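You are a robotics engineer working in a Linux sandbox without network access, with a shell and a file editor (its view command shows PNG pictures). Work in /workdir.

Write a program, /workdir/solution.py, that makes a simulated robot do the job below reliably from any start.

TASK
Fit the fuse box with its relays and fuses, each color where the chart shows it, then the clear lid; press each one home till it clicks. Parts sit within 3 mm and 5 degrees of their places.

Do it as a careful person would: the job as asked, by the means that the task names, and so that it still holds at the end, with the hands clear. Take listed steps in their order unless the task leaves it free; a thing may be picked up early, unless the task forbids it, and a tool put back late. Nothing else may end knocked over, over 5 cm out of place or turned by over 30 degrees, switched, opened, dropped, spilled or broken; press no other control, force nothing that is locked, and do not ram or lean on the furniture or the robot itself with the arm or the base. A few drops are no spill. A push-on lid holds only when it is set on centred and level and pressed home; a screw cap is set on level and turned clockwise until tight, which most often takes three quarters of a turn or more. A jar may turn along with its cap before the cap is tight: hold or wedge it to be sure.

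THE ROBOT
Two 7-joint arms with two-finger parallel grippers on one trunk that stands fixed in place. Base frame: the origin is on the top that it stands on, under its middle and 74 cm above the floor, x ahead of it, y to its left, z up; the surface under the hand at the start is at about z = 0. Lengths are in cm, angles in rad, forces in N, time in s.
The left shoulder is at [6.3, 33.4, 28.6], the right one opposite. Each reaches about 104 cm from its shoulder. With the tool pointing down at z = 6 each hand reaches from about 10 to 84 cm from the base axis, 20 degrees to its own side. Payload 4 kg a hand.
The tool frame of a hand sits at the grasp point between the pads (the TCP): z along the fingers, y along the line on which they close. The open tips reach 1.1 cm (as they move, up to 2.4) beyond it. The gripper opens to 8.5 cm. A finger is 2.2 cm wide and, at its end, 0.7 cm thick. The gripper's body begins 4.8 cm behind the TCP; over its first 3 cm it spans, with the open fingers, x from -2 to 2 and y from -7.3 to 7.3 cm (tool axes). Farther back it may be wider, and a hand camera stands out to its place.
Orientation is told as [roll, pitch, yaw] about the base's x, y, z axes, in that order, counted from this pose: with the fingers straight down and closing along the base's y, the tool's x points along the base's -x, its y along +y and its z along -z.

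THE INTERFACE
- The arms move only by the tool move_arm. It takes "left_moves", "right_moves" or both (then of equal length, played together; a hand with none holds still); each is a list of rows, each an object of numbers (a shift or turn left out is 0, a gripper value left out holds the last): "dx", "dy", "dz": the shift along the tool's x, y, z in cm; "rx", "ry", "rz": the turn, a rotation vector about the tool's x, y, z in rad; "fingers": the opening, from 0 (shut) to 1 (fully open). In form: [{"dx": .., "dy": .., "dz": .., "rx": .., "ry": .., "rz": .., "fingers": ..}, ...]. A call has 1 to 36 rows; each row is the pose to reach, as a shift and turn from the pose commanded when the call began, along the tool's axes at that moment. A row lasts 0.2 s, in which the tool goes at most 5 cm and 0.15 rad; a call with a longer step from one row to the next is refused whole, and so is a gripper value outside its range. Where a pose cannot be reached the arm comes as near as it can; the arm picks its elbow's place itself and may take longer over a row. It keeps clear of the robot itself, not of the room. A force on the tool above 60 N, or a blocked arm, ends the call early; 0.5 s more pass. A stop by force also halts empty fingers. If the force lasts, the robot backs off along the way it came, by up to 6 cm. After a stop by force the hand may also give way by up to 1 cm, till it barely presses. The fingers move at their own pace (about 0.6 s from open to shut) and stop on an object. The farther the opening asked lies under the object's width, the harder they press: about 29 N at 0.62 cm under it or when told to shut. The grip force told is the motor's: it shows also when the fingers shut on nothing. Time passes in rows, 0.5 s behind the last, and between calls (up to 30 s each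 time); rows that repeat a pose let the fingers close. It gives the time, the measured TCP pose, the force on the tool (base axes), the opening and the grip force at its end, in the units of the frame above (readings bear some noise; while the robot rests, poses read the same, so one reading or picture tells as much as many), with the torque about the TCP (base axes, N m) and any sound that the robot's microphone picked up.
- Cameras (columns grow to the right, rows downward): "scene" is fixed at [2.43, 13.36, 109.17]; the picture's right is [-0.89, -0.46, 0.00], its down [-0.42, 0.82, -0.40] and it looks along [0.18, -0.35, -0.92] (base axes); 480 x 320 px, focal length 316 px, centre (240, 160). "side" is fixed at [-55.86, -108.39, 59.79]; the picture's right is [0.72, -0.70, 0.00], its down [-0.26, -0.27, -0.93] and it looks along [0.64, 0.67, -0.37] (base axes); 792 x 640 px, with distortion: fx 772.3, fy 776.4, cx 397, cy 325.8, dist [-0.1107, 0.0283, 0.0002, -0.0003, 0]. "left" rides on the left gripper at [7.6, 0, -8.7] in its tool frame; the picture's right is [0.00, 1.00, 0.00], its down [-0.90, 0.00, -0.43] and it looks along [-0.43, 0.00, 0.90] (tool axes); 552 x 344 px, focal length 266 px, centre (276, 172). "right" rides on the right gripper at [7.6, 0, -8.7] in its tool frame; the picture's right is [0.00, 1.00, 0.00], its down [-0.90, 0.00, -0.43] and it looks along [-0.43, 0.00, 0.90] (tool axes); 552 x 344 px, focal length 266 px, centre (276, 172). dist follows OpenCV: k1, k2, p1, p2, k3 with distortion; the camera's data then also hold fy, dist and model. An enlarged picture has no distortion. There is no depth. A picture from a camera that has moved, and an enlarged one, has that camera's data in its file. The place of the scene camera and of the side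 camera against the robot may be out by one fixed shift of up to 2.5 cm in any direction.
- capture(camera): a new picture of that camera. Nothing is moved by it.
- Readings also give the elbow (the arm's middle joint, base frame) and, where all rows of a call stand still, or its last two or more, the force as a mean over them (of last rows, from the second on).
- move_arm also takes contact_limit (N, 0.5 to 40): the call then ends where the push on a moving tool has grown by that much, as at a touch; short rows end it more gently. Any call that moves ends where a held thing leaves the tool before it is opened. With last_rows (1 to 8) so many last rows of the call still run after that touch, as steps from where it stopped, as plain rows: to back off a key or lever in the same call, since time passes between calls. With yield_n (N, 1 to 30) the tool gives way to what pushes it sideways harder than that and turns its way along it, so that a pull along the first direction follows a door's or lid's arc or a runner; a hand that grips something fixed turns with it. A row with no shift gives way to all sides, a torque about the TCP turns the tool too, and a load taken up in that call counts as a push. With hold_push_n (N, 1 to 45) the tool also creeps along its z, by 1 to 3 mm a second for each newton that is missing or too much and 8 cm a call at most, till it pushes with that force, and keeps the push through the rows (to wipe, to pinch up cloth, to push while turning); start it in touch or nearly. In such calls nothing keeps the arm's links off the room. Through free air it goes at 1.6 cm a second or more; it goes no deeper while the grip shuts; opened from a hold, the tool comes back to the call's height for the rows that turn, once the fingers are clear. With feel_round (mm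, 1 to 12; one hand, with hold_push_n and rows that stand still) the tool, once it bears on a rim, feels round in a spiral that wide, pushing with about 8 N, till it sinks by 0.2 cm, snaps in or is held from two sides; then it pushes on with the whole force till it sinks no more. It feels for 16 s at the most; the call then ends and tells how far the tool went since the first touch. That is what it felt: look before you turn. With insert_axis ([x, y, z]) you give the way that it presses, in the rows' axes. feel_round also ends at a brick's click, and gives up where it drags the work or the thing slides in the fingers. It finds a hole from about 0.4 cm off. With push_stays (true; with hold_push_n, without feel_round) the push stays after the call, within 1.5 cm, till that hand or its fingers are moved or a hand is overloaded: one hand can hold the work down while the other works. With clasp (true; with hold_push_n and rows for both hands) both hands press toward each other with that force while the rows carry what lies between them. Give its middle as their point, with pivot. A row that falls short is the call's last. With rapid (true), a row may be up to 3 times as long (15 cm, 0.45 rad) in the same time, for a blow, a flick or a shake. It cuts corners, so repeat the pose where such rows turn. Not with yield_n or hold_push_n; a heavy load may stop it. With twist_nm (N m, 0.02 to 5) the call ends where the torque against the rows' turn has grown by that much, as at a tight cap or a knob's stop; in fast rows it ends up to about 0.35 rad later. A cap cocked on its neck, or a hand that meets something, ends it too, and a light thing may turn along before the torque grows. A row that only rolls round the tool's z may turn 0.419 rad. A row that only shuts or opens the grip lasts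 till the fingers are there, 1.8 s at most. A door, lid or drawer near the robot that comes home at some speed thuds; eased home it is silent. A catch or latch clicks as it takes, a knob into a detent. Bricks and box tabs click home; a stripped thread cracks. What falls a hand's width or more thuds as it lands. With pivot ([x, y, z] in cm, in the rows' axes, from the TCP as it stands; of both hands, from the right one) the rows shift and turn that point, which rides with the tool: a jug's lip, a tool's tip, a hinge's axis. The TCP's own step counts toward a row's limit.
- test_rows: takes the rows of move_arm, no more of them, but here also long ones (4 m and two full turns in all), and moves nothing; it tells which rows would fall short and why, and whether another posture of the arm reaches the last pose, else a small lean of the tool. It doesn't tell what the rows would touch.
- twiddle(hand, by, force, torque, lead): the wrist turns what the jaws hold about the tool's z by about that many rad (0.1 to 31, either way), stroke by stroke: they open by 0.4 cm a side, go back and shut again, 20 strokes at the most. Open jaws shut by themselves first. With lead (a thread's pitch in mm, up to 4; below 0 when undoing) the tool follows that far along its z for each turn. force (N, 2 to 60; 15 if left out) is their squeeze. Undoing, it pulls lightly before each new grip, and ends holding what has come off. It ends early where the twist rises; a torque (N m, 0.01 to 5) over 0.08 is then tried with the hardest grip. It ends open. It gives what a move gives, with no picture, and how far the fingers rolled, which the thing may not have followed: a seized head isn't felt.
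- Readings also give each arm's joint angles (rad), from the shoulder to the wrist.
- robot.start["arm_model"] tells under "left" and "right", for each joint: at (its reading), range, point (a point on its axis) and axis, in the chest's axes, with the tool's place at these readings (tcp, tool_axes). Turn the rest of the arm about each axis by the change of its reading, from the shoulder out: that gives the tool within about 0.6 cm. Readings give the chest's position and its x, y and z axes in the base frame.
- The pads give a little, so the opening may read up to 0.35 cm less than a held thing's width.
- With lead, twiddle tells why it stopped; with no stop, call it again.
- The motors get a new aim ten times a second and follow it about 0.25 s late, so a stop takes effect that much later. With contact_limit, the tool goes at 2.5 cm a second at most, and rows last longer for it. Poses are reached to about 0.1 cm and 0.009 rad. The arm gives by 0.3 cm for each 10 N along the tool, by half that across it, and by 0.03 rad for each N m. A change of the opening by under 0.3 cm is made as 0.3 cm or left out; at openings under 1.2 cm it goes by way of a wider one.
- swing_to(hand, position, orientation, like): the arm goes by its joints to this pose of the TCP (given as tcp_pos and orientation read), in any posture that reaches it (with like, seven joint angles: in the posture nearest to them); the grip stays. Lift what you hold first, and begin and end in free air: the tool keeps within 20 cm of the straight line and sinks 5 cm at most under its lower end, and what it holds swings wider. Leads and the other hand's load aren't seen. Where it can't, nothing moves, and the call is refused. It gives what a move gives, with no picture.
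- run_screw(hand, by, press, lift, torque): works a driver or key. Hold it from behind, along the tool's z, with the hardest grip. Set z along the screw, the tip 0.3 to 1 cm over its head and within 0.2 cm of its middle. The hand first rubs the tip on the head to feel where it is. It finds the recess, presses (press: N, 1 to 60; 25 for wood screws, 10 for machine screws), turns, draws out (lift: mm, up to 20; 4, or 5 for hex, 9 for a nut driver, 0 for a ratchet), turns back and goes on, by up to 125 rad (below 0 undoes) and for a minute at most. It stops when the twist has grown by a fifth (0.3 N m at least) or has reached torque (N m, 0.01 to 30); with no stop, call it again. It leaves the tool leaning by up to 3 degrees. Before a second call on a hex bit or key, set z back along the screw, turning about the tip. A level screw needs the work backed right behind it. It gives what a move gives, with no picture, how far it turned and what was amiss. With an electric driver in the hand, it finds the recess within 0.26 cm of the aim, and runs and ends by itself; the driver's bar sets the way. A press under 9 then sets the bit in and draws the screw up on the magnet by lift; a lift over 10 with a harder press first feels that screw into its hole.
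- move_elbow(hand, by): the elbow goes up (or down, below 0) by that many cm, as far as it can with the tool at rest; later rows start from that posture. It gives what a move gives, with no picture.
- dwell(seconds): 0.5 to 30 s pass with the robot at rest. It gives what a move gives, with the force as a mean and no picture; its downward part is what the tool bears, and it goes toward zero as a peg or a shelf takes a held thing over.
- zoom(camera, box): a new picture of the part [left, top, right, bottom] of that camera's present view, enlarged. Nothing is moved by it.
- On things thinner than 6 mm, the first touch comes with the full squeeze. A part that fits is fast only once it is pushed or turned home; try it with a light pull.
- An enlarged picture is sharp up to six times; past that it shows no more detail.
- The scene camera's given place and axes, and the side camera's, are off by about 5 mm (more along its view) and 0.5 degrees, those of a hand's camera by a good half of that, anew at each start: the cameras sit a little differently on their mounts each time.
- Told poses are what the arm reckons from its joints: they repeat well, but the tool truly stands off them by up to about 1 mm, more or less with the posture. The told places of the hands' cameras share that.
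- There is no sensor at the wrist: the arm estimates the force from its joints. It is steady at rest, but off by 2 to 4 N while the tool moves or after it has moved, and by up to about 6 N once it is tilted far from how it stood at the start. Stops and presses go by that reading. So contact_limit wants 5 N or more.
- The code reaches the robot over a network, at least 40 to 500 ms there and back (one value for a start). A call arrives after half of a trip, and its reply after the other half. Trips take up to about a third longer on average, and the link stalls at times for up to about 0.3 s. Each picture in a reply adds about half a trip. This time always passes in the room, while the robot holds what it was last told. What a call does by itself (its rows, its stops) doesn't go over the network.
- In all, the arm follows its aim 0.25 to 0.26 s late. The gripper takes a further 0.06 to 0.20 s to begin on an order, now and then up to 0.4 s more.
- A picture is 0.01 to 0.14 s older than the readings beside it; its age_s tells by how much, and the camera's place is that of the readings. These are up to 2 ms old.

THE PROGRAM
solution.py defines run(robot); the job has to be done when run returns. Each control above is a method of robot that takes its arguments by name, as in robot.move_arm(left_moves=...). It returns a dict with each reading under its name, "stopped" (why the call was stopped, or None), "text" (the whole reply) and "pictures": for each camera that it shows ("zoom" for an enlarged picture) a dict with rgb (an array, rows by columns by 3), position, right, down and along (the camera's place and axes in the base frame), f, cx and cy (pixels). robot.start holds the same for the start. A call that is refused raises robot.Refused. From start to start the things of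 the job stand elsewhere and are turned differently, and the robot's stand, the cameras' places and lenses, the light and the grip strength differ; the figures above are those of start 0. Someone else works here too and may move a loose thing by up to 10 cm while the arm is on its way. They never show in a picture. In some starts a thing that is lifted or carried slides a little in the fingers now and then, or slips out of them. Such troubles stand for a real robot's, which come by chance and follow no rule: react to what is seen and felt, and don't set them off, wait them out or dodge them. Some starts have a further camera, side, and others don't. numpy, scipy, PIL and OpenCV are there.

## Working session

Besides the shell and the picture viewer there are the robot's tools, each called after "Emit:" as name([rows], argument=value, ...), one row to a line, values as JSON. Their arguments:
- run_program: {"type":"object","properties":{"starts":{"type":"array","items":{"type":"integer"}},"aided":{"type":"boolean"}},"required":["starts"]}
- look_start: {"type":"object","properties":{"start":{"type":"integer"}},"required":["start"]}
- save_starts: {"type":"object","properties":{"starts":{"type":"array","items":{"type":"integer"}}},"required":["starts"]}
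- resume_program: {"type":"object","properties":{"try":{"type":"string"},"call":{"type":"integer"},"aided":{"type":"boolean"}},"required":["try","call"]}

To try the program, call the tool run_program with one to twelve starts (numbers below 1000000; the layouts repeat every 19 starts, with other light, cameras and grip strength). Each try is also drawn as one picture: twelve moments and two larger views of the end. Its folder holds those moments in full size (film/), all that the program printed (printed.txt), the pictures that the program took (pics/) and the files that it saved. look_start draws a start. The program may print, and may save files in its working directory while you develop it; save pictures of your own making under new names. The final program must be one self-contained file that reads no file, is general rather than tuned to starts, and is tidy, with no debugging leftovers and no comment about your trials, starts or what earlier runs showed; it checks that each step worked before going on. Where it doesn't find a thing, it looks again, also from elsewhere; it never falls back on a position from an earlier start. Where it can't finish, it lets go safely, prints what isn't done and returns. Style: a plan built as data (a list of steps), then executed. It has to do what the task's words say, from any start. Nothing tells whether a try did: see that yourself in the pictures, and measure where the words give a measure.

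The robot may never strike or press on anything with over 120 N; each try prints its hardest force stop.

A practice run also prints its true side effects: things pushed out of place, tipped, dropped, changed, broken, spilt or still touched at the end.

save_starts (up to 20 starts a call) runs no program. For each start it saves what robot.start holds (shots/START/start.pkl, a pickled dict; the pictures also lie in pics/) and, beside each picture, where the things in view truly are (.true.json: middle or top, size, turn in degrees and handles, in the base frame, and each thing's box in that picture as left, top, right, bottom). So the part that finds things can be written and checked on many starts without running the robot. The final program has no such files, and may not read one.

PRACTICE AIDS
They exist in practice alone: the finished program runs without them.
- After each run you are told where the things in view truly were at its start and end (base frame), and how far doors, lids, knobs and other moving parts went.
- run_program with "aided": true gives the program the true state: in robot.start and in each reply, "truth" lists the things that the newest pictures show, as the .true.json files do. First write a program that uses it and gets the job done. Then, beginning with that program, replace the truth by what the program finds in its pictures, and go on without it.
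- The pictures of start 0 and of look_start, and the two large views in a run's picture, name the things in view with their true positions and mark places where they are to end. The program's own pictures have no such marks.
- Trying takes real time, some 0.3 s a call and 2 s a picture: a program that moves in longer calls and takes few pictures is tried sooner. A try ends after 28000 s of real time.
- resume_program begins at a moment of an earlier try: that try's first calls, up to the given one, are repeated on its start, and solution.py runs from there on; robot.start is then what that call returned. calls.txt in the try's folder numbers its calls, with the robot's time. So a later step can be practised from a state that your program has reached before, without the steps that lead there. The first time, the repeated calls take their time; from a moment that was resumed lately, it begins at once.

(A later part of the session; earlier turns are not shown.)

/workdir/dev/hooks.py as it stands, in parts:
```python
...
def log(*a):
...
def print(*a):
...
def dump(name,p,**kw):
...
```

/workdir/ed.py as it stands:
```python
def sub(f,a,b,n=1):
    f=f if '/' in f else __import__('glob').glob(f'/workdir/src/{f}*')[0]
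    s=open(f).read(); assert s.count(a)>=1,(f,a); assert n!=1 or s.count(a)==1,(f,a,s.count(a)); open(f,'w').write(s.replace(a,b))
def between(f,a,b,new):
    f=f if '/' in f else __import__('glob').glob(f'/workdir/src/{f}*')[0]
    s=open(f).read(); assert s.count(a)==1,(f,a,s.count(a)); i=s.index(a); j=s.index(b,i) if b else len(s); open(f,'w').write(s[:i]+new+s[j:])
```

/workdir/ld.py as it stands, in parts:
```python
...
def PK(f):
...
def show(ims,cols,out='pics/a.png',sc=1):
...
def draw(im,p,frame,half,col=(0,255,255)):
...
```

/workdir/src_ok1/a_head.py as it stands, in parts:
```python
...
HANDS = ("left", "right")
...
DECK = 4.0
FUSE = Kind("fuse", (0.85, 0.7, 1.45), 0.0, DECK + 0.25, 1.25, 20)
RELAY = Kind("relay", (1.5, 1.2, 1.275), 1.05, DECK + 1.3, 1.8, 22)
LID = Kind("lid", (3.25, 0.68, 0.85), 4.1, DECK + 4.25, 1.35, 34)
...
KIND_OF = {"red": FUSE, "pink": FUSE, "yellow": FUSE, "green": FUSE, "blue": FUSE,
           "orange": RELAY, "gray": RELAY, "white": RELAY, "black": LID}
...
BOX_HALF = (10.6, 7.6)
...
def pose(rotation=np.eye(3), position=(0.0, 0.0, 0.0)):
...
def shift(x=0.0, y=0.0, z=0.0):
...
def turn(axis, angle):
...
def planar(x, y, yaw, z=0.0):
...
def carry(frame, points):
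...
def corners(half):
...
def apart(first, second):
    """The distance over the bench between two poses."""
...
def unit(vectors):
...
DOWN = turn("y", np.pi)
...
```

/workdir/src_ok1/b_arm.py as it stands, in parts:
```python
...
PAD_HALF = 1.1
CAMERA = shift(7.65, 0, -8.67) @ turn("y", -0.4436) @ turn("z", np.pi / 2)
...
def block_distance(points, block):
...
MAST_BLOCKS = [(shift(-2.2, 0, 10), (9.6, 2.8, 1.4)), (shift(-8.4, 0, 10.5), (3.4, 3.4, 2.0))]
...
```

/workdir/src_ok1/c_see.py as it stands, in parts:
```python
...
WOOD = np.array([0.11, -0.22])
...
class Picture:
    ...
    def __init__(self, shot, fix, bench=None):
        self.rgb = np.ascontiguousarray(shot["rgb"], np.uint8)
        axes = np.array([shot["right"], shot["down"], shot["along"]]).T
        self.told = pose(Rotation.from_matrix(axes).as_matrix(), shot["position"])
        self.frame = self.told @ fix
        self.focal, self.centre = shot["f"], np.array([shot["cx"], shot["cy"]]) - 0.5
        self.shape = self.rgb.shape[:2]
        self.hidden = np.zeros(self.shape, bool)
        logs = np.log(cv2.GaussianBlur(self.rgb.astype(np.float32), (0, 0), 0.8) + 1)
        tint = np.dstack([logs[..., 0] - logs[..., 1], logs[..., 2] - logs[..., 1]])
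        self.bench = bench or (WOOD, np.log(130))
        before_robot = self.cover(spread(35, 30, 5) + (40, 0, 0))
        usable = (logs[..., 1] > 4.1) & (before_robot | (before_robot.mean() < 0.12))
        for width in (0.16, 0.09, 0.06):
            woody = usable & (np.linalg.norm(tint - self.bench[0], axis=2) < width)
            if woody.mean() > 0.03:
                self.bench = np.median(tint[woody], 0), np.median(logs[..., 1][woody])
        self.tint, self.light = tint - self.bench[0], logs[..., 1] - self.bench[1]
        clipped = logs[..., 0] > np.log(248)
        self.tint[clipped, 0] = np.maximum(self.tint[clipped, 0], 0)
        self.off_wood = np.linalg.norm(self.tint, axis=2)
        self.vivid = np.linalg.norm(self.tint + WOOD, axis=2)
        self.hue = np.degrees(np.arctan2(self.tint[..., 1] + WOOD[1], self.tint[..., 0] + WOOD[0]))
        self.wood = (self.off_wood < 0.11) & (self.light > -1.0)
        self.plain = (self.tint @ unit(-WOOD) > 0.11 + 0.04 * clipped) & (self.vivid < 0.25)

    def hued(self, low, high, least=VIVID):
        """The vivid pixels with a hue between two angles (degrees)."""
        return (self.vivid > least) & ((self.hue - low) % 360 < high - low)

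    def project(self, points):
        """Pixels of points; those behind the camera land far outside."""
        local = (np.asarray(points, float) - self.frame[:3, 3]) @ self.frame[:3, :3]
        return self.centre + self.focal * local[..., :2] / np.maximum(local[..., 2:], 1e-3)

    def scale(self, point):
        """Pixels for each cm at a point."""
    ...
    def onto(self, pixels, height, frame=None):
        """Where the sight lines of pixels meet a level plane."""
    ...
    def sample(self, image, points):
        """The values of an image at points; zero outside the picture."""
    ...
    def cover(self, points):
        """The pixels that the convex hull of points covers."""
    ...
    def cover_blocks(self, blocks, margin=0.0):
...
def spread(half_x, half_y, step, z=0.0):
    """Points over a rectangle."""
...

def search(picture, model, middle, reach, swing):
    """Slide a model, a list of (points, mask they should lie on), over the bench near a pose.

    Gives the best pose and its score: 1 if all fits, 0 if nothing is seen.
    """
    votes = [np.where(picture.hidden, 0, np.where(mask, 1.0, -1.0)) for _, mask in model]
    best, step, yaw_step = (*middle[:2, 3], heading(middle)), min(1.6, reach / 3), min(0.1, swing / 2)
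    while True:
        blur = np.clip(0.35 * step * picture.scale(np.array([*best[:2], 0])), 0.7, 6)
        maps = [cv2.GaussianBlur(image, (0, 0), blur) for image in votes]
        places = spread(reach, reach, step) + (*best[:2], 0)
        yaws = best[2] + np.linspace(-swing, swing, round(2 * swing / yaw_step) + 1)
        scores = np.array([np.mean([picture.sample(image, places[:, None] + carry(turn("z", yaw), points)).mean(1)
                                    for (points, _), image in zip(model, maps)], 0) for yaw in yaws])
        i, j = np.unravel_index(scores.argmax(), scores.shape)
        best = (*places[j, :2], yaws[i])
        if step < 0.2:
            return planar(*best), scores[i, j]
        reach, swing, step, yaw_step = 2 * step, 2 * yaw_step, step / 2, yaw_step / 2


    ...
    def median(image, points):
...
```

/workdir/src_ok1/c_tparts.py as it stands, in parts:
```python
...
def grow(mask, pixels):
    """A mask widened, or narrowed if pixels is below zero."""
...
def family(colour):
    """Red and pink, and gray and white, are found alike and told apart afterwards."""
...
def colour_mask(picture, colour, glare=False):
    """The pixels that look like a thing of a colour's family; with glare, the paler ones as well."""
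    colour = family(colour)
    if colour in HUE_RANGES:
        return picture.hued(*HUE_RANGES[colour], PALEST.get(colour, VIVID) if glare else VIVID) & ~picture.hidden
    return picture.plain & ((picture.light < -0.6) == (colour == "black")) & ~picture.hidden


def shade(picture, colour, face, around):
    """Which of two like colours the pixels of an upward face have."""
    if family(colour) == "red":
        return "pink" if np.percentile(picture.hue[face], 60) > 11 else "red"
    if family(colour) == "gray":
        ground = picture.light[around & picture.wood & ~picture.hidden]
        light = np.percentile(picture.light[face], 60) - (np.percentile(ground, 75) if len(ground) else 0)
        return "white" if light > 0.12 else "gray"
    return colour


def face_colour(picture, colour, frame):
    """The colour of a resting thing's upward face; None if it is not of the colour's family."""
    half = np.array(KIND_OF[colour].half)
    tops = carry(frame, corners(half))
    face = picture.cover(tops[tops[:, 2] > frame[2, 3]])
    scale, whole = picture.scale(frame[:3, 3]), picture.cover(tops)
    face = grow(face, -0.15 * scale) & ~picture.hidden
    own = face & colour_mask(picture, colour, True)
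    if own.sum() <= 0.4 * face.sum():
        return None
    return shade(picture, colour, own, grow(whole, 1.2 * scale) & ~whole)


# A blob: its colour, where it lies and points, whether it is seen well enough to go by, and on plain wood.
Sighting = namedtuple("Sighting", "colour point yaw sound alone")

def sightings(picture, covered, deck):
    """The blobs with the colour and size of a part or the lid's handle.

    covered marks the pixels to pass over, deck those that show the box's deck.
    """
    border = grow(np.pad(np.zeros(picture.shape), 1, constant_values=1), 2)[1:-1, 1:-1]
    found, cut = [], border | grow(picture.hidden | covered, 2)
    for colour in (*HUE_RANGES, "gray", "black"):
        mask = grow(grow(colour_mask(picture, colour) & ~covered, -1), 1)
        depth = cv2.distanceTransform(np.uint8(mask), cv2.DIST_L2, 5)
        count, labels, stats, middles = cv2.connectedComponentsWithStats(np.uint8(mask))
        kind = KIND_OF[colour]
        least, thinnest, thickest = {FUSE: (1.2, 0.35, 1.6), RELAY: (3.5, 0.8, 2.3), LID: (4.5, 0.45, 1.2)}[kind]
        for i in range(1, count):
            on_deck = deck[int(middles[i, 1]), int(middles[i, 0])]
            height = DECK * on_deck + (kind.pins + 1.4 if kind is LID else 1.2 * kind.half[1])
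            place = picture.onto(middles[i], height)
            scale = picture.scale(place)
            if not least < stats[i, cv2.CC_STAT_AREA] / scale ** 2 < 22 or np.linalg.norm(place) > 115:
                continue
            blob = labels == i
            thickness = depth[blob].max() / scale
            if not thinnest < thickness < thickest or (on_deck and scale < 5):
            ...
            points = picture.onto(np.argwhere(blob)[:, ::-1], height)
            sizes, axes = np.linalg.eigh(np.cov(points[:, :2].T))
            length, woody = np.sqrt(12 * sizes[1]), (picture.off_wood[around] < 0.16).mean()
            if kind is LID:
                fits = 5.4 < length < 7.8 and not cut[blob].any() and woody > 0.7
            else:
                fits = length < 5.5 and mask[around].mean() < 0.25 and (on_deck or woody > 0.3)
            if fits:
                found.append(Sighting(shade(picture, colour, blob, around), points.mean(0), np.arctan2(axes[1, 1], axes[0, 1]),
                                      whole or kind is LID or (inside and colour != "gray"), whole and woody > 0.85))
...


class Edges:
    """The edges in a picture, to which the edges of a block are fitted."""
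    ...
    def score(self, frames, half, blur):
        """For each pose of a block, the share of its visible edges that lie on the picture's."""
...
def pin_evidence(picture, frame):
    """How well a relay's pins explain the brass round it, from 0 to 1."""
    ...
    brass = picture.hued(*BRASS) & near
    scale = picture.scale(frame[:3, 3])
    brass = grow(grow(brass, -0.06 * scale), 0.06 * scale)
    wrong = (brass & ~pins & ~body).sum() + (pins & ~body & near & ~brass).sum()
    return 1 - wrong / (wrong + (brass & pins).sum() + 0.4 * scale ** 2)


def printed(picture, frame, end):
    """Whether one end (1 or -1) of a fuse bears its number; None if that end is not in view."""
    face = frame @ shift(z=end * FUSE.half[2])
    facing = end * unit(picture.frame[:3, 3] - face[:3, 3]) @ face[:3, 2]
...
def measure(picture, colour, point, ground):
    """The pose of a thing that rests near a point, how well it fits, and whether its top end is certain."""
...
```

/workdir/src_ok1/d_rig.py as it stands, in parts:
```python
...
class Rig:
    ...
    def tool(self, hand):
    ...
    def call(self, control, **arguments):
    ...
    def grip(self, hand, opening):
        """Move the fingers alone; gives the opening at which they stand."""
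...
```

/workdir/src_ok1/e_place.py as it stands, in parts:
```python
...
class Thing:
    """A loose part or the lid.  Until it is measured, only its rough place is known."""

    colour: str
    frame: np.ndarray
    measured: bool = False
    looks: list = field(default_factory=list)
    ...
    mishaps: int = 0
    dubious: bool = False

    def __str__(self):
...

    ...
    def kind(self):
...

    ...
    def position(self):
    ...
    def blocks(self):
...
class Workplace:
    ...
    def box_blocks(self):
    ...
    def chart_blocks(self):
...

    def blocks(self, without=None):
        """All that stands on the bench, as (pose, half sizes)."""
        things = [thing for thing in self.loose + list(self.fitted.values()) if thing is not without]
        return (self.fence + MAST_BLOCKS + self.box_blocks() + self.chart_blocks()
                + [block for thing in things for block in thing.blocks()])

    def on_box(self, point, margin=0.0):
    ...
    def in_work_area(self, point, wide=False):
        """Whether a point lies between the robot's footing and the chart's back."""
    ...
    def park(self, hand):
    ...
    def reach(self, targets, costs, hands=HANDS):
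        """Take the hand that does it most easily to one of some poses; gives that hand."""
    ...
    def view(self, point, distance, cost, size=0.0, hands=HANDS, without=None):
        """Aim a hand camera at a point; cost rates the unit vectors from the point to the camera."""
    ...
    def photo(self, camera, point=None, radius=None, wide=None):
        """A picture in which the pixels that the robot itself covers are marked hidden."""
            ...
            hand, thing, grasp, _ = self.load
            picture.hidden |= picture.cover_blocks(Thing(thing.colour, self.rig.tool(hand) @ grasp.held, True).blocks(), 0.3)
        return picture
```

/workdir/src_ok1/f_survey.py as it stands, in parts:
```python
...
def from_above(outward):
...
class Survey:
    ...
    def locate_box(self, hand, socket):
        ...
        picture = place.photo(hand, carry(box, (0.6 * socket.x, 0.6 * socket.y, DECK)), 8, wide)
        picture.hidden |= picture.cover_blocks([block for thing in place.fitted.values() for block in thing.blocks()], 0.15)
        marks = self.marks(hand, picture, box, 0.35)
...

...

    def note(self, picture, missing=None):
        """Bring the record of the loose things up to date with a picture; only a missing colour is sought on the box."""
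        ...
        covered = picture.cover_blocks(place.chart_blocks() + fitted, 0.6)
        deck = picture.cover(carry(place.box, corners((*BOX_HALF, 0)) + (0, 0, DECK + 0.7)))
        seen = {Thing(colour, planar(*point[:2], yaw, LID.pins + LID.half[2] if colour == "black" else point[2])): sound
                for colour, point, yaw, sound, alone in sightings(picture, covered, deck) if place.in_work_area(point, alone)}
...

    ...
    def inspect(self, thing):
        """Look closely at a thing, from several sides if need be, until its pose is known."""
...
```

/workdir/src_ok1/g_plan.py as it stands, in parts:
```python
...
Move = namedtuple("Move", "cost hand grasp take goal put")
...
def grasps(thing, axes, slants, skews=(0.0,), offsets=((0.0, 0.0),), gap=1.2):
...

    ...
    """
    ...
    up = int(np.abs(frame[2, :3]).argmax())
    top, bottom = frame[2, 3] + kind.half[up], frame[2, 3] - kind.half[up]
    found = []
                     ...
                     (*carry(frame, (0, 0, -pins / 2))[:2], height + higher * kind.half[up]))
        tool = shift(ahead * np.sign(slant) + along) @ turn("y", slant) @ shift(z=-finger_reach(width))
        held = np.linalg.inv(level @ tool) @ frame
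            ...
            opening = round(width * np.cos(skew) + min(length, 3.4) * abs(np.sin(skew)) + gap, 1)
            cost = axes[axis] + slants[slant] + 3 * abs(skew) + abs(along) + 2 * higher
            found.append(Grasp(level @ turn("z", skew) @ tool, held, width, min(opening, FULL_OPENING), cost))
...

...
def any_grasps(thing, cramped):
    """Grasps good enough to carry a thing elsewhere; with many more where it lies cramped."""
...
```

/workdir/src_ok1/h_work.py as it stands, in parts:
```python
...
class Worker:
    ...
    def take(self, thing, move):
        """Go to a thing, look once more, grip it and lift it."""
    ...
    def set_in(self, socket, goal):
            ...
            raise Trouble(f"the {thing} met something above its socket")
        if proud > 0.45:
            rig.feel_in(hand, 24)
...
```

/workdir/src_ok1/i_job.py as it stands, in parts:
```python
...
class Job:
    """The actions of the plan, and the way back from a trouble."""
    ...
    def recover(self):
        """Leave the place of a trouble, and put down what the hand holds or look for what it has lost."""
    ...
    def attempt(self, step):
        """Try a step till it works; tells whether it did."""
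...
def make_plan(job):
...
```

```bash
cd /workdir && cat > e1.py <<'E'
from ed import *
sub('c_see','''        self.plain = (self.tint @ unit(-WOOD) > 0.11 + 0.04 * clipped) & (self.vivid < 0.25)
''','''        self.plain = (self.tint @ unit(-WOOD) > 0.11 + 0.04 * clipped) & (self.vivid < 0.25)
        self.black, self.deck = self.light < -0.6, np.zeros(self.shape, bool)

    def mark_deck(self, box):
        """Note the pixels of the box's deck, which count as black however it shines."""
        self.deck = self.cover(carry(box, corners((*BOX_HALF, 0)) + (0, 0, DECK + 0.7)))
        seen = self.light[self.deck & self.plain & ~self.hidden]
        if len(seen):
            self.black |= self.deck & (self.light < min(np.percentile(seen, 25) + 0.3, -0.1))
''')
sub('c_tparts','''((picture.light < -0.6) == (colour == "black"))''','''(picture.black == (colour == "black"))''')
between('c_tparts','def shade(','def face_colour','''def shade(picture, colour, face, scale):
    """Which of two like colours the pixels of an upward face have; gray is darker than lit wood near it."""
    if family(colour) == "red":
        return "pink" if np.median(picture.hue[face]) > 6 else "red"
    if family(colour) == "gray":
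        away = cv2.distanceTransform(np.uint8(~face), cv2.DIST_L2, 3) / scale
        ground = picture.light[(away < 4) & picture.wood & ~picture.hidden]
        light = np.median(picture.light[face]) - (np.percentile(ground, 90) if len(ground) > 20 else 0)
        return "white" if light > 0.07 else "gray"
    return colour


''')
between('c_tparts','    scale, whole = picture.scale(frame[:3, 3]), picture.cover(tops)','# A blob:','''    scale = picture.scale(frame[:3, 3])
    face = grow(face, -0.15 * scale) & ~picture.hidden
    own = face & colour_mask(picture, colour, True)
    if own.sum() <= (0.55 if family(colour) == "gray" else 0.4) * face.sum():
        return None
    return shade(picture, colour, own, scale)


''')
between('c_tparts','def sightings(','    border =','''def sightings(picture, covered):
    """The blobs with the colour and size of a part or the lid's handle, but for the covered pixels."""
''')
sub('c_tparts','on_deck = deck[','on_deck = picture.deck[')
sub('c_tparts','shade(picture, colour, blob, around)','shade(picture, colour, blob, scale)')
sub('e_','''Thing(thing.colour, self.rig.tool(hand) @ grasp.held, True).blocks(), 0.3)
''','''Thing(thing.colour, self.rig.tool(hand) @ grasp.held, True).blocks(), 0.3)
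        if self.box is not None:
            picture.mark_deck(self.box)
''')
sub('f_','''        deck = picture.cover(carry(place.box, corners((*BOX_HALF, 0)) + (0, 0, DECK + 0.7)))
''','''        covered |= picture.cover_blocks([(place.box @ shift(side * 11.9, 0, 1.2), (0.9, 0.9, 0.4)) for side in (-1, 1)]) & ~picture.deck
''')
sub('f_','sightings(picture, covered, deck)','sightings(picture, covered)')
sub('h_','if proud > 0.45:','if proud > sink - 0.2:')
E
python3 e1.py; cat t25.py; cat dev/r2.py; grep -h "measure" runs/020_*/log.txt | grep -E "zz=-?(1.000|0.99)" | awk '{print $5,$6}' | sed 's/fit=//' | python3 -c "
import sys,collections,numpy as np
D=collections.defaultdict(list)
for l in sys.stdin:
    c,f=l.split(); D[c].append(float(f))
for c in D: print(c,len(D[c]),np.sort(D[c])[:7],np.median(D[c]))"
```

```text
from t16 import *
import types
m=types.ModuleType('<run_path>'); m.__dict__.update(globals()); sys.modules['<run_path>']=m
def ST(run,n): return pickle.load(open(f'runs/{run}/state{n:04d}.pkl','rb'))[1]
if __name__=='__main__':
    job=ST('015_start1',762); rig=job.rig
    T,P,_=rig.arms['left'].forward(rig.joints('left')); print(rig.joints('left'),T[0,:3,3],P[0],rig.arms['left'].shoulder,rig.arms['right'].shoulder)
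def run(robot):
    job=Job(robot)
    plan=make_plan(job)
    for step in plan[:6]+plan[-1:]:
        if not job.attempt(step) and step.vital: break
    job.attempt(Step("clear the hands", job.park_arms, 4, False))
gray 61 [0.35 0.38 0.41 0.42 0.44 0.48 0.56] 0.66
orange 22 [0.51 0.63 0.65 0.66 0.68 0.68 0.68] 0.715
white 35 [0.48 0.49 0.51 0.52 0.53 0.54 0.54] 0.63
green 46 [0.66 0.69 0.69 0.7  0.71 0.71 0.72] 0.78
pink 47 [0.53 0.58 0.67 0.7  0.72 0.73 0.73] 0.78
red 52 [0.64 0.65 0.66 0.67 0.67 0.68 0.68] 0.735
blue 45 [0.68 0.7  0.71 0.72 0.74 0.74 0.75] 0.81
yellow 48 [0.14 0.47 0.61 0.64 0.65 0.66 0.67] 0.75
black 17 [0.45 0.47 0.48 0.48 0.49 0.69 0.7 ] 0.73
```

```bash
cd /workdir && cat > e2.py <<'E'
from ed import *
# ---- things
sub('e_','''    dubious: bool = False
''','''    sought: bool = False
    dubious: bool = False
    askew: bool = False
''')
sub('e_','''"""A loose part or the lid.  Until it is measured, only its rough place is known."""''',
'''"""A loose part or the lid.  Until it is measured, only its rough place is known.

    sought: found while its colour was missing; dubious: a close look did not show it;
    askew: it leans, or lies on something else than the bench or the deck.
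    """''')
# ---- survey
between('f_','    def note(self','    def search(','''    def deceptive(self, thing):
        """Whether a thing is seen where the box's print and bolts or the lid's sheen may look like one."""
        place = self.place
        shiny = place.box_blocks() + [block for lid in place.loose if lid.kind is LID for block in lid.blocks()]
        return place.on_box(thing.position) or (
            family(thing.colour) == "gray" and any(block_distance(thing.position, block) < 0.8 for block in shiny))

    def note(self, picture, missing=None):
        """Bring the record of the loose things up to date with a picture."""
        place = self.place
        covered = picture.cover_blocks(place.chart_blocks() + place.fitted_blocks(), 0.6)
        seen = {Thing(colour, planar(*point[:2], yaw, point[2]), sought=family(colour) == family(missing)): sound
                for colour, point, yaw, sound, alone in sightings(picture, covered) if place.in_work_area(point, alone)}
        bare = picture.wood & ~picture.hidden
        for thing in list(place.loose):
            gaps = {other: np.linalg.norm(picture.onto(picture.project(other.position), thing.position[2]) - thing.position)
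                    for other in seen if family(other.colour) == family(thing.colour)}
            nearest = min(gaps, key=gaps.get, default=None)
            if nearest is None or gaps[nearest] > 1.8 + thing.kind.pins:
                if picture.sample(bare, thing.position + spread(0.8, 0.8, 0.8)).all():
                    place.loose.remove(thing)
            elif seen.pop(nearest) and (not thing.measured or gaps[nearest] > 1.6):
                thing.frame, thing.measured = nearest.frame, False
        place.loose += [thing for thing, sound in seen.items() if sound]
        place.loose = [thing for thing in place.loose if thing.looks or thing.sought or not self.deceptive(thing)]

''')
sub('f_','[block for thing in place.fitted.values() for block in thing.blocks()]','place.fitted_blocks()')
sub('e_','''    def blocks(self, without=None):''','''    def fitted_blocks(self):
        return [block for thing in self.fitted.values() for block in thing.blocks()]

    def blocks(self, without=None):''')
sub('e_','''        things = [thing for thing in self.loose + list(self.fitted.values()) if thing is not without]
        return (self.fence + MAST_BLOCKS + self.box_blocks() + self.chart_blocks()
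                + [block for thing in things for block in thing.blocks()])''','''        return (self.fence + MAST_BLOCKS + self.box_blocks() + self.chart_blocks() + self.fitted_blocks()
                + [block for thing in self.loose if thing is not without for block in thing.blocks()])''')
# ---- grasps
between('g_','    top, bottom = frame[2, 3]','        tool = shift(ahead','''    normal, half = frame[:3, up] * np.sign(frame[2, up]), kind.half[up]
    level_axes, found = [axis for axis in axes if axis != up and abs(frame[2, axis]) < 0.6], []
    for axis, sign, slant, (along, higher) in itertools.product(level_axes, (1, -1), slants, offsets):
        across, pins = sign * frame[:3, axis], kind.pins * (axis == 2)
        width, length = 2 * kind.half[axis] + pins, 2 * kind.half[3 - up - axis]
        ahead = 0.45 * abs(np.sin(slant))
        if abs(slant) > 0.6:
            ahead = min(ahead, max(length / 2, 0.7) - 0.25 - PAD_HALF * np.cos(slant))
        height = max(half - kind.grip, 0.2 - half + PAD_HALF * abs(np.sin(slant))) + higher * half
        level = pose(np.column_stack([np.cross(normal, across), across, -normal]),
                     carry(frame, (0, 0, -pins / 2)) + height * normal)
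''')
sub('g_','cost = axes[axis] + slants[slant] + 3 * abs(skew)','cost = axes[axis] + 6 * abs(across[2]) + slants[slant] + 3 * abs(skew)')
E
python3 e2.py && grep -n "LID.pins + LID.half" src/*.py; grep -n "height = DECK" src/c_tparts.py
```

```text
81:            height = DECK * on_deck + (kind.pins + 1.4 if kind is LID else 1.2 * kind.half[1])
```

```bash
cd /workdir && cat >> src/c_tparts.py <<'E'


def measure_freely(pictures, colour, point, rng):
    """The pose of a thing that lies anyhow over a point, and how well it fits pictures from several sides."""
    kind, half = KIND_OF[colour], np.array(KIND_OF[colour].half)
    masks = [cv2.GaussianBlur(colour_mask(picture, colour, True) + 0.5 * picture.hidden, (0, 0), 0.1 * picture.scale(point))
             for picture in pictures]

    def filled(points):
        return np.mean([picture.sample(mask, points).mean(-1) for picture, mask in zip(pictures, masks)], 0)

    places = np.vstack([spread(3, 3, 0.25, z) for z in np.arange(0.5, 8 + kind.pins, 0.25)]) + point * (1, 1, 0)
    nearness = -0.02 * np.linalg.norm((places - point)[:, :2], axis=1)
    middle = places[(filled(places[:, None] + unit(Edges.MIDDLES) * half.mean()) + nearness).argmax()]
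    views = [Edges(picture, middle) for picture in pictures]
    frames = np.tile(shift(*middle), (150, 1, 1))
    frames[:, :3, :3] = Rotation.from_quat(rng.normal(size=(150, 4))).as_matrix()
    for step in (0.25, 0.2, 0.15, 0.12, 0.09, 0.06, 0.04, 0.02):
        moves = np.tile(np.eye(4), (int(3000 / len(frames)), 1, 1))
        moves[1:, :3, :3] = Rotation.from_rotvec(rng.normal(0, 0.6 * step, (len(moves) - 1, 3))).as_matrix()
        moves[1:, :3, 3] = rng.normal(0, 0.5 * step, (len(moves) - 1, 3))
        tries = (frames[:, None] @ moves).reshape(-1, 4, 4)
        fits = np.mean([view.score(tries, half, 0.6 * step + 0.01) for view in views], 0)
        inner = corners(0.75 * half) @ tries[:, :3, :3].transpose(0, 2, 1) + tries[:, None, :3, 3]
        scores = (fits + filled(inner)).reshape(len(frames), -1)
        best = np.arange(len(frames)) * len(moves) + scores.argmax(1)
        best = best[np.argsort(-scores.max(1))[:int(0.6 * len(frames)) + 1]]
        frames = tries[best]
    twins = [frames[0], frames[0] @ turn("y", np.pi)]
    if kind is RELAY:
        twins += [twin @ turn("x", np.pi / 2) for twin in twins]
        return max(twins, key=lambda twin: sum(pin_evidence(picture, twin) for picture in pictures)), fits[best[0]]
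    return max(twins, key=lambda twin: twin[2, 2]), fits[best[0]]
E
cat > dev/r4.py <<'E'
def run(robot):
    job=Job(robot); place,rig,worker=job.place,job.rig,job.worker
    for step in make_plan(job)[:6]: job.attempt(step)
    rng=np.random.default_rng(int(abs(rig.tool('left')[0,3]*1000))%1000+int(abs(place.box[0,3])*100))
    things=sorted([t for t in place.loose if t.kind is not LID],key=lambda t:(t.kind is FUSE,apart(t.frame,place.box)))
    lid=[t for t in place.loose if t.kind is LID][0]
    for n,thing in enumerate(things):
        try:
            job.recover()
            if thing not in place.loose: continue
            job.survey.inspect(thing)
            kind=['deck','deck','wall','deck','lid','deck','chart'][n%7]
            ps=[]
            for _ in range(8):
                if kind=='deck': p=carry(place.box,(rng.uniform(-7,7),rng.uniform(-4,4),0))
                if kind=='wall': p=carry(place.box,(rng.uniform(-10,10),rng.choice([-1,1])*8.3,0))
                if kind=='lid': p=carry(lid.frame,(rng.uniform(-9,9),rng.choice([-1,1])*rng.uniform(2,8),0))
                if kind=='chart': p=carry(place.chart,(rng.uniform(-15,15),-9.5,0))
                ps.append(shift(p[0],p[1],16 if kind=='chart' else 12))
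            takes=job.planner.takes(thing,any_grasps(thing,False),thing,HANDS)
            _,hand,grasp,post=takes[0]
            worker.take(thing,Move(0,hand,grasp,post,None,None))
            T=np.array([p@turn('z',y)@DOWN@turn('y',s) for p in ps for y in np.arange(0,6.2,.8) for s in(0,.5)])
            place.reach(T,rng.random(len(T)),[hand])
            at=rig.tool(hand)[:3,3]; rig.grip(hand,4.5); place.load=None; rig.call('dwell',seconds=1.0)
            old={tuple(np.round(t['centre'],0)) for t in rig.truth}
            place.park(hand); place.photo('scene')
            c=[t for t in rig.truth if t['name']==str(thing)]
            t=min(c,key=lambda t:np.linalg.norm(np.array(t['centre'][:2])-at[:2]))
            log('DROP',kind,thing,at,'->',t['centre'],t['tilt'],carry(np.linalg.inv(place.box),t['centre']))
            pt=np.array(t['centre']); new=Thing(thing.colour,shift(*pt),sought=True); place.loose.append(new)
            tried=[]
            for k in range(3):
                aim=np.array([pt[0],pt[1],3.5])+np.append(rng.normal(0,.5,2),0)
                hand=place.view(aim,24,lambda o:from_above(o)+sum(4*(o@x>.88) for x in tried)+0*o[:,0],0)
                tried.append(unit(carry(rig.tool(hand),CAMERA[:3,3])-aim))
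                w=place.photo(hand); p=place.photo(hand,aim,5.5,w); dump(f'free{n:02d}_',p,colour=thing.colour,point=aim,true=t,box=place.box)
        except Trouble as e: log('TROUBLE',e)
E
./mk dev/hooks.py dev/r4.py && echo ok
```

```text
ok
```

Emit:
run_program(starts=[2,5,6,7], aided=true)

```text
start 2: the program crashed; ended at 354 s after 193 calls; force stops 0; side effects: none; picture: runs/021_start2/film.png
truly, at the start (base frame, cm): green fuse middle [28.4, -20.7, 0.7], turned -114.0 degrees; pink fuse middle [31.7, -2.0, 0.7], turned 110.0 degrees; red fuse middle [1.8, -23.5, 0.7], turned -37.0 degrees; blue fuse middle [21.6, -20.8, 0.7], turned -23.0 degrees; yellow fuse middle [29.7, 27.9, 0.7], turned 55.0 degrees; blue fuse middle [13.3, 0.2, 0.7], turned 152.0 degrees; pink fuse middle [33.1, 11.7, 0.7], turned -83.0 degrees; yellow fuse middle [26.2, -7.1, 0.7], turned 169.0 degrees; red fuse middle [9.3, 5.3, 0.7], turned 157.0 degrees; green fuse middle [5.0, -7.5, 0.7], turned -30.0 degrees; gray relay middle [23.3, 36.1, 1.2], turned -16.0 degrees; orange relay middle [6.7, 50.1, 1.2], turned 42.0 degrees; white relay middle [32.3, 35.5, 1.2], turned -101.0 degrees; gray relay middle [7.0, 11.2, 1.2], turned 166.0 degrees; clear lid middle [40.4, 53.1, 2.9], turned 57.0 degrees; fuse chart middle [51.1, 11.0, 13.3], turned -84.0 degrees
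truly, at the end (base frame, cm): green fuse middle [28.4, -20.7, 0.7], turned -114.0 degrees; pink fuse middle [31.7, -2.0, 0.7], turned 110.0 degrees; red fuse middle [1.8, -23.5, 0.7], turned -37.0 degrees; blue fuse middle [21.6, -20.8, 0.7], turned -23.0 degrees; yellow fuse middle [29.7, 27.9, 0.7], turned 55.0 degrees; blue fuse middle [13.3, 0.2, 0.7], turned 152.0 degrees; pink fuse middle [33.1, 11.7, 0.7], turned -83.0 degrees; yellow fuse middle [26.2, -7.1, 0.7], turned 169.0 degrees; red fuse middle [9.3, 5.3, 0.7], turned 157.0 degrees; green fuse middle [5.0, -7.5, 0.7], turned -30.0 degrees; gray relay middle [8.0, 15.8, 1.8], turned 70.0 degrees; orange relay middle [13.1, 17.7, 5.5], turned -46.0 degrees; white relay middle [29.8, 16.1, 1.2], turned -58.0 degrees; gray relay middle [5.3, 16.7, 1.2], turned 162.0 degrees; clear lid middle [40.4, 53.1, 2.9], turned 57.0 degrees; fuse chart middle [51.1, 11.0, 13.3], turned -84.0 degrees
Traceback (most recent call last):
  File "solution.py", line 2092, in run
    _,hand,grasp,post=takes[0]
                      ~~~~~^^^
IndexError: list index out of range

start 5: the program crashed; ended at 211 s after 127 calls; force stops 0; side effects: none; picture: runs/021_start5/film.png
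truly, at the start (base frame, cm): pink fuse middle [38.8, 12.8, 0.7], turned -61.0 degrees; red fuse middle [33.7, 12.7, 0.7], turned 171.0 degrees; blue fuse middle [15.0, -7.9, 0.7], turned 144.0 degrees; yellow fuse middle [15.7, 0.2, 0.7], turned 100.0 degrees; blue fuse middle [34.9, 1.6, 0.7], turned 25.0 degrees; pink fuse middle [52.2, 15.7, 0.7], turned -97.0 degrees; yellow fuse middle [34.4, -11.7, 0.7], turned 86.0 degrees; red fuse middle [62.1, 17.8, 0.7], turned 84.0 degrees; green fuse middle [26.3, 3.7, 0.7], turned -38.0 degrees; gray relay middle [61.2, 32.4, 1.2], turned -101.0 degrees; orange relay middle [88.1, 12.5, 1.2], turned 178.0 degrees; white relay middle [90.1, -5.6, 1.2], turned 122.0 degrees; gray relay middle [89.5, 19.9, 1.2], turned 31.0 degrees; clear lid middle [76.3, 2.2, 2.9], turned -93.0 degrees; fuse chart middle [46.2, -28.6, 13.3], turned 168.0 degrees
truly, at the end (base frame, cm): pink fuse middle [38.8, 12.8, 0.7], turned -61.0 degrees; red fuse middle [33.7, 12.7, 0.7], turned 171.0 degrees; blue fuse middle [15.0, -7.9, 0.7], turned 144.0 degrees; yellow fuse middle [15.7, 0.2, 0.7], turned 100.0 degrees; blue fuse middle [34.9, 1.6, 0.7], turned 25.0 degrees; pink fuse middle [52.2, 15.7, 0.7], turned -97.0 degrees; yellow fuse middle [34.4, -11.7, 0.7], turned 86.0 degrees; red fuse middle [62.1, 17.8, 0.7], turned 84.0 degrees; green fuse middle [26.3, 3.7, 0.7], turned -38.0 degrees; gray relay middle [61.2, -13.1, 1.2], turned -47.0 degrees; orange relay middle [50.9, 2.1, 5.2], turned -165.0 degrees; white relay middle [90.1, -5.6, 1.2], turned 122.0 degrees; gray relay middle [89.5, 19.9, 1.2], turned 31.0 degrees; clear lid middle [76.3, 2.2, 2.9], turned -93.0 degrees; fuse chart middle [46.2, -28.6, 13.3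], turned 168.0 degrees
Traceback (most recent call last):
  File "solution.py", line 2092, in run
    _,hand,grasp,post=takes[0]
                      ~~~~~^^^
IndexError: list index out of range

start 6: the program crashed; ended at 137 s after 67 calls; force stops 0; side effects: none; picture: runs/021_start6/film.png
truly, at the start (base frame, cm): green fuse middle [15.7, -11.3, 0.7], turned 131.0 degrees; pink fuse middle [26.0, -14.7, 0.7], turned -15.0 degrees; red fuse middle [4.3, -9.5, 0.7], turned -83.0 degrees; blue fuse middle [22.1, -26.9, 0.7], turned -170.0 degrees; yellow fuse middle [25.0, -19.5, 0.7], turned 65.0 degrees; blue fuse middle [7.2, 12.0, 0.7], turned -69.0 degrees; pink fuse middle [31.3, -33.9, 0.7], turned -166.0 degrees; yellow fuse middle [-1.5, -11.1, 0.7], turned -118.0 degrees; red fuse middle [36.2, 0.1, 0.7], turned -179.0 degrees; green fuse middle [33.1, -17.6, 0.7], turned -148.0 degrees; gray relay middle [32.1, 16.6, 1.2], turned 60.0 degrees; orange relay middle [13.9, 11.5, 1.2], turned 98.0 degrees; white relay middle [6.5, 20.0, 1.2], turned -15.0 degrees; gray relay middle [13.7, 2.7, 1.2], turned -16.0 degrees; clear lid middle [43.0, 33.5, 2.9], turned 144.0 degrees; fuse chart middle [54.5, -9.0, 13.3], turned -76.0 degrees
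truly, at the end (base frame, cm): green fuse middle [15.7, -11.3, 0.7], turned 131.0 degrees; pink fuse middle [26.0, -14.7, 0.7], turned -15.0 degrees; red fuse middle [4.3, -9.5, 0.7], turned -83.0 degrees; blue fuse middle [22.1, -26.9, 0.7], turned -170.0 degrees; yellow fuse middle [25.0, -19.5, 0.7], turned 65.0 degrees; blue fuse middle [7.2, 12.0, 0.7], turned -69.0 degrees; pink fuse middle [31.3, -33.9, 0.7], turned -166.0 degrees; yellow fuse middle [-1.5, -11.1, 0.7], turned -118.0 degrees; red fuse middle [36.2, 0.1, 0.7], turned -179.0 degrees; green fuse middle [33.1, -17.6, 0.7], turned -148.0 degrees; gray relay middle [32.1, 16.6, 1.2], turned 60.0 degrees; orange relay middle [13.9, 11.5, 1.2], turned 98.0 degrees; white relay middle [6.5, 20.0, 1.2], turned -15.0 degrees; gray relay middle [13.7, 2.7, 1.2], turned -16.0 degrees; clear lid middle [43.0, 33.5, 2.9], turned 144.0 degrees; fuse chart middle [54.5, -9.0, 13.3], turned -76.0 degrees
Traceback (most recent call last):
  File "solution.py", line 2092, in run
    _,hand,grasp,post=takes[0]
                      ~~~~~^^^
IndexError: list index out of range

start 7: the program ran to its end; ended at 845 s after 471 calls; force stops 0; side effects: none; picture: runs/021_start7/film.png
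truly, at the start (base frame, cm): green fuse middle [20.7, -52.0, 0.7], turned 83.0 degrees; pink fuse middle [32.2, -27.6, 0.7], turned 6.0 degrees; red fuse middle [27.7, -37.4, 0.7], turned -61.0 degrees; blue fuse middle [23.6, -30.4, 0.7], turned 96.0 degrees; yellow fuse middle [37.1, -30.7, 0.7], turned -84.0 degrees; blue fuse middle [7.2, -46.3, 0.7], turned 99.0 degrees; pink fuse middle [39.6, -45.9, 0.7], turned -27.0 degrees; yellow fuse middle [6.3, -17.6, 0.7], turned 3.0 degrees; red fuse middle [14.7, -40.0, 0.7], turned -61.0 degrees; green fuse middle [17.7, -21.8, 0.7], turned 100.0 degrees; gray relay middle [32.8, 8.6, 1.2], turned -127.0 degrees; orange relay middle [39.4, -10.5, 1.2], turned -137.0 degrees; white relay middle [36.6, -0.7, 1.2], turned 144.0 degrees; gray relay middle [3.1, 10.1, 1.2], turned -15.0 degrees; clear lid middle [48.7, 26.3, 2.9], turned 11.0 degrees; fuse chart middle [57.9, -14.0, 13.3], turned -104.0 degrees
truly, at the end (base frame, cm): green fuse middle [37.5, -16.9, 0.9], turned 61.0 degrees; pink fuse middle [38.6, -8.2, 0.9], turned -167.0 degrees; red fuse middle [45.0, -4.8, 0.9], turned -121.0 degrees; blue fuse middle [31.6, -25.3, 0.7], turned -75.0 degrees; yellow fuse middle [30.2, -10.6, 4.7], turned 86.0 degrees; blue fuse middle [21.5, 10.2, 0.9], turned -108.0 degrees; pink fuse middle [49.2, 23.0, 4.9], turned -108.0 degrees; yellow fuse middle [27.2, -30.8, 0.7], turned 43.0 degrees; red fuse middle [42.4, -0.6, 0.7], turned -133.0 degrees; green fuse middle [43.3, 23.9, 4.9], turned 89.0 degrees; gray relay middle [46.9, 6.7, 1.5], turned -143.0 degrees; orange relay middle [25.3, -14.2, 5.2], turned -130.0 degrees; white relay middle [26.3, -4.5, 5.2], turned 177.0 degrees; gray relay middle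 [25.1, -10.2, 5.8], turned -35.0 degrees; clear lid middle [48.7, 26.3, 2.9], turned 11.0 degrees; fuse chart middle [57.9, -14.0, 13.3], turned -104.0 degrees
```

```bash
cd /workdir && grep -hE "DROP|TROUBLE" runs/021_*/log.txt | cut -c1-170; cat > t40.py <<'E'
from t16 import *
from collections import defaultdict
G=defaultdict(list)
for f in sorted(sum([glob.glob(f'{g}/free*.pkl') for g in sys.argv[1:]],[])): G[f[:-9]].append(f)
ims=[]
for k,fs in G.items():
    P=[PK(f) for f in fs]; d=P[0][1]; pics=[p for p,_ in P]
    for p in pics: p.mark_deck(d['box'])
    t=time.time(); fr,fit=measure_freely(pics,d['colour'],d['point'],np.random.default_rng(0)); t=time.time()-t
    kind=KIND_OF[d['colour']]; tr=d.get('true'); c=carry(fr,(0,0,-kind.pins/2))
    flat=[measure(p,d['colour'],fr[:3,3],DECK*(fr[2,3]>4))[1] for p in pics[:1]]
    print(k[5:],d['colour'],f'fit {fit:.2f} {t:.1f}s',c-tr['centre'] if tr else c,'tilt',round(np.degrees(np.arccos(fr[2,2]))),tr and tr['tilt'],'lean',round(np.degrees(np.arccos(np.abs(fr[2,:3]).max()))),'flatfit',np.round(flat,2),[face_colour(p,d['colour'],fr) for p in pics])
    for p in pics:
        im=p.rgb.copy(); draw(im,p,fr,kind.half,(0,255,0)); u=p.project(fr[:3,3]).astype(int); r=int(3.3*p.scale(fr[:3,3]))
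        cr=cv2.resize(np.pad(im,((r,r),(r,r),(0,0)))[max(0,u[1]):max(0,u[1])+2*r,max(0,u[0]):max(0,u[0])+2*r],(170,170)); cv2.putText(cr,k[-9:],(2,12),0,.45,(255,255,0),1); ims.append(cr)
show(ims,9)
E
python3 t40.py runs/021_*
```

```text
[100 186s 113r] TROUBLE the fingers did not close on the gray relay
[119 224s 136r] DROP deck gray relay [18.44 12.46 12.02] -> [8.0, 15.8, 1.8] 180 [  1.14 -10.89   1.8 ]
[147 269s 161r] DROP wall white relay [27.19 18.8  11.97] -> [29.8, 16.1, 1.2] 90 [ 0.83 10.91  1.2 ]
[178 336s 202r] DROP deck orange relay [15.71 13.62 12.01] -> [13.1, 17.7, 5.5] 90 [-0.76 -5.79  5.5 ]
[80 135s 89r] DROP deck gray relay [56.7   6.62 12.03] -> [61.2, -13.1, 1.2] 90 [-9.06 19.32  1.2 ]
[112 191s 120r] DROP deck orange relay [54.4   2.89 12.01] -> [50.9, 2.1, 5.2] 90 [1.21 4.1  5.2 ]
[100 180s 112r] DROP deck white relay [26.25 -4.72 12.01] -> [26.3, -5.1, 5.2] 90 [-3.    2.47  5.2 ]
[126 222s 139r] DROP deck orange relay [ 24.94 -13.64  11.99] -> [25.3, -13.9, 5.2] 90 [5.8  1.45 5.2 ]
[152 260s 160r] DROP wall gray relay [32.15 -5.16 12.07] -> [46.9, 6.7, 1.5] 90 [-14.76  23.1    1.5 ]
[185 324s 200r] DROP deck gray relay [27.04 -5.64 12.  ] -> [25.2, -10.0, 5.8] 180 [1.89 1.36 5.8 ]
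[213 376s 230r] DROP lid green fuse [43.95 28.2  12.01] -> [43.3, 23.9, 4.9] 90 [-31.97  19.54   4.9 ]
[241 432s 261r] DROP deck yellow fuse [ 26.41 -14.08  11.94] -> [27.2, -30.8, 0.7] 90 [22.7   3.32  0.7 ]
[269 480s 287r] DROP chart pink fuse [ 47.96 -15.03  16.  ] -> [38.5, -7.8, 0.9] 90 [-0.28 14.67  0.9 ]
[295 520s 313r] DROP deck blue fuse [ 27.59 -13.95  11.97] -> [31.6, -25.3, 0.7] 90 [17.21  7.73  0.7 ]
[321 563s 344r] DROP deck yellow fuse [26.87 -6.59 11.96] -> [30.2, -10.6, 4.7] 90 [2.51 6.36 4.7 ]
[347 609s 374r] DROP wall red fuse [32.09 -4.76 12.01] -> [45.0, -4.8, 0.9] 90 [-3.26 21.17  0.9 ]
[374 652s 404r] DROP deck red fuse [26.24 -4.7  11.97] -> [42.4, -0.6, 0.7] 90 [-7.47 18.58  0.7 ]
[406 710s 440r] DROP lid pink fuse [47.63 22.02 11.99] -> [49.2, 23.0, 4.9] 90 [-31.05  25.43   4.9 ]
[435 776s 476r] DROP deck blue fuse [26.82 -1.73 11.97] -> [21.5, 10.2, 0.9] 90 [-18.31  -2.29   0.9 ]
[462 834s 508r] DROP chart green fuse [ 46.13 -22.2   15.95] -> [37.5, -16.9, 0.9] 90 [ 8.82 13.65  0.9 ]
021_start2/free01 gray fit 0.45 1.2s [-2.551  0.667 -0.062] tilt 90 180 lean 18 flatfit [0.59] ['gray', 'gray', 'gray']
021_start2/free02 white fit 0.53 1.1s [ 0.04  -0.048  0.165] tilt 80 90 lean 11 flatfit [0.56] ['white', 'white', 'white']
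021_start2/free03 orange fit 0.66 1.1s [ 0.009 -0.08  -0.051] tilt 89 90 lean 1 flatfit [0.58] ['orange', None, 'orange']
021_start5/free00 gray fit 0.51 1.2s [0.026 0.025 0.132] tilt 84 90 lean 7 flatfit [0.7] ['gray', 'gray', 'gray']
021_start5/free01 orange fit 0.62 1.1s [ 0.028 -0.126  0.062] tilt 92 90 lean 2 flatfit [0.6] ['orange', 'orange', 'orange']
021_start7/free00 white fit 0.49 1.0s [-0.106 -0.011  0.177] tilt 89 90 lean 7 flatfit [0.41] ['white', 'white', 'gray']
021_start7/free01 orange fit 0.57 1.2s [ 0.019 -0.061  0.045] tilt 89 90 lean 1 flatfit [0.44] ['orange', 'orange', 'orange']
021_start7/free02 gray fit 0.43 1.1s [0.049 0.019 0.208] tilt 89 90 lean 3 flatfit [0.67] ['gray', 'gray', 'gray']
021_start7/free03 gray fit 0.14 1.1s [-0.328  0.119  1.666] tilt 87 180 lean 8 flatfit [0.42] ['gray', None, None]
021_start7/free04 green fit 0.84 1.0s [ 0.057 -0.014 -0.015] tilt 90 90 lean 1 flatfit [0.9] ['green', 'green', 'green']
021_start7/free05 yellow fit 0.79 1.1s [ 0.05  -0.038 -0.023] tilt 88 90 lean 4 flatfit [0.71] ['yellow', 'yellow', 'yellow']
021_start7/free06 pink fit 0.78 1.0s [ 0.006 -0.089 -0.048] tilt 90 90 lean 2 flatfit [0.8] ['pink', 'pink', 'pink']
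021_start7/free07 blue fit 0.87 1.0s [0.063 0.002 0.   ] tilt 90 90 lean 0 flatfit [0.96] ['blue', 'blue', 'blue']
021_start7/free08 yellow fit 0.59 1.1s [ 0.131 -0.117  0.155] tilt 89 90 lean 2 flatfit [0.63] ['yellow', 'yellow', 'yellow']
021_start7/free09 red fit 0.80 1.0s [ 0.034 -0.045 -0.026] tilt 89 90 lean 1 flatfit [0.95] ['red', 'red', 'red']
021_start7/free10 red fit 0.84 1.1s [-0.046 -0.076  0.002] tilt 89 90 lean 1 flatfit [0.98] ['red', 'red', 'red']
021_start7/free11 pink fit 0.76 1.3s [ 0.026 -0.048  0.008] tilt 90 90 lean 1 flatfit [0.63] ['pink', 'pink', 'pink']
021_start7/free12 blue fit 0.84 1.1s [-0.006 -0.014 -0.081] tilt 90 90 lean 1 flatfit [0.79] ['blue', 'blue', 'blue']
021_start7/free13 green fit 0.79 0.9s [ 0.027 -0.101 -0.04 ] tilt 88 90 lean 2 flatfit [0.95] ['green', 'green', 'green']
```

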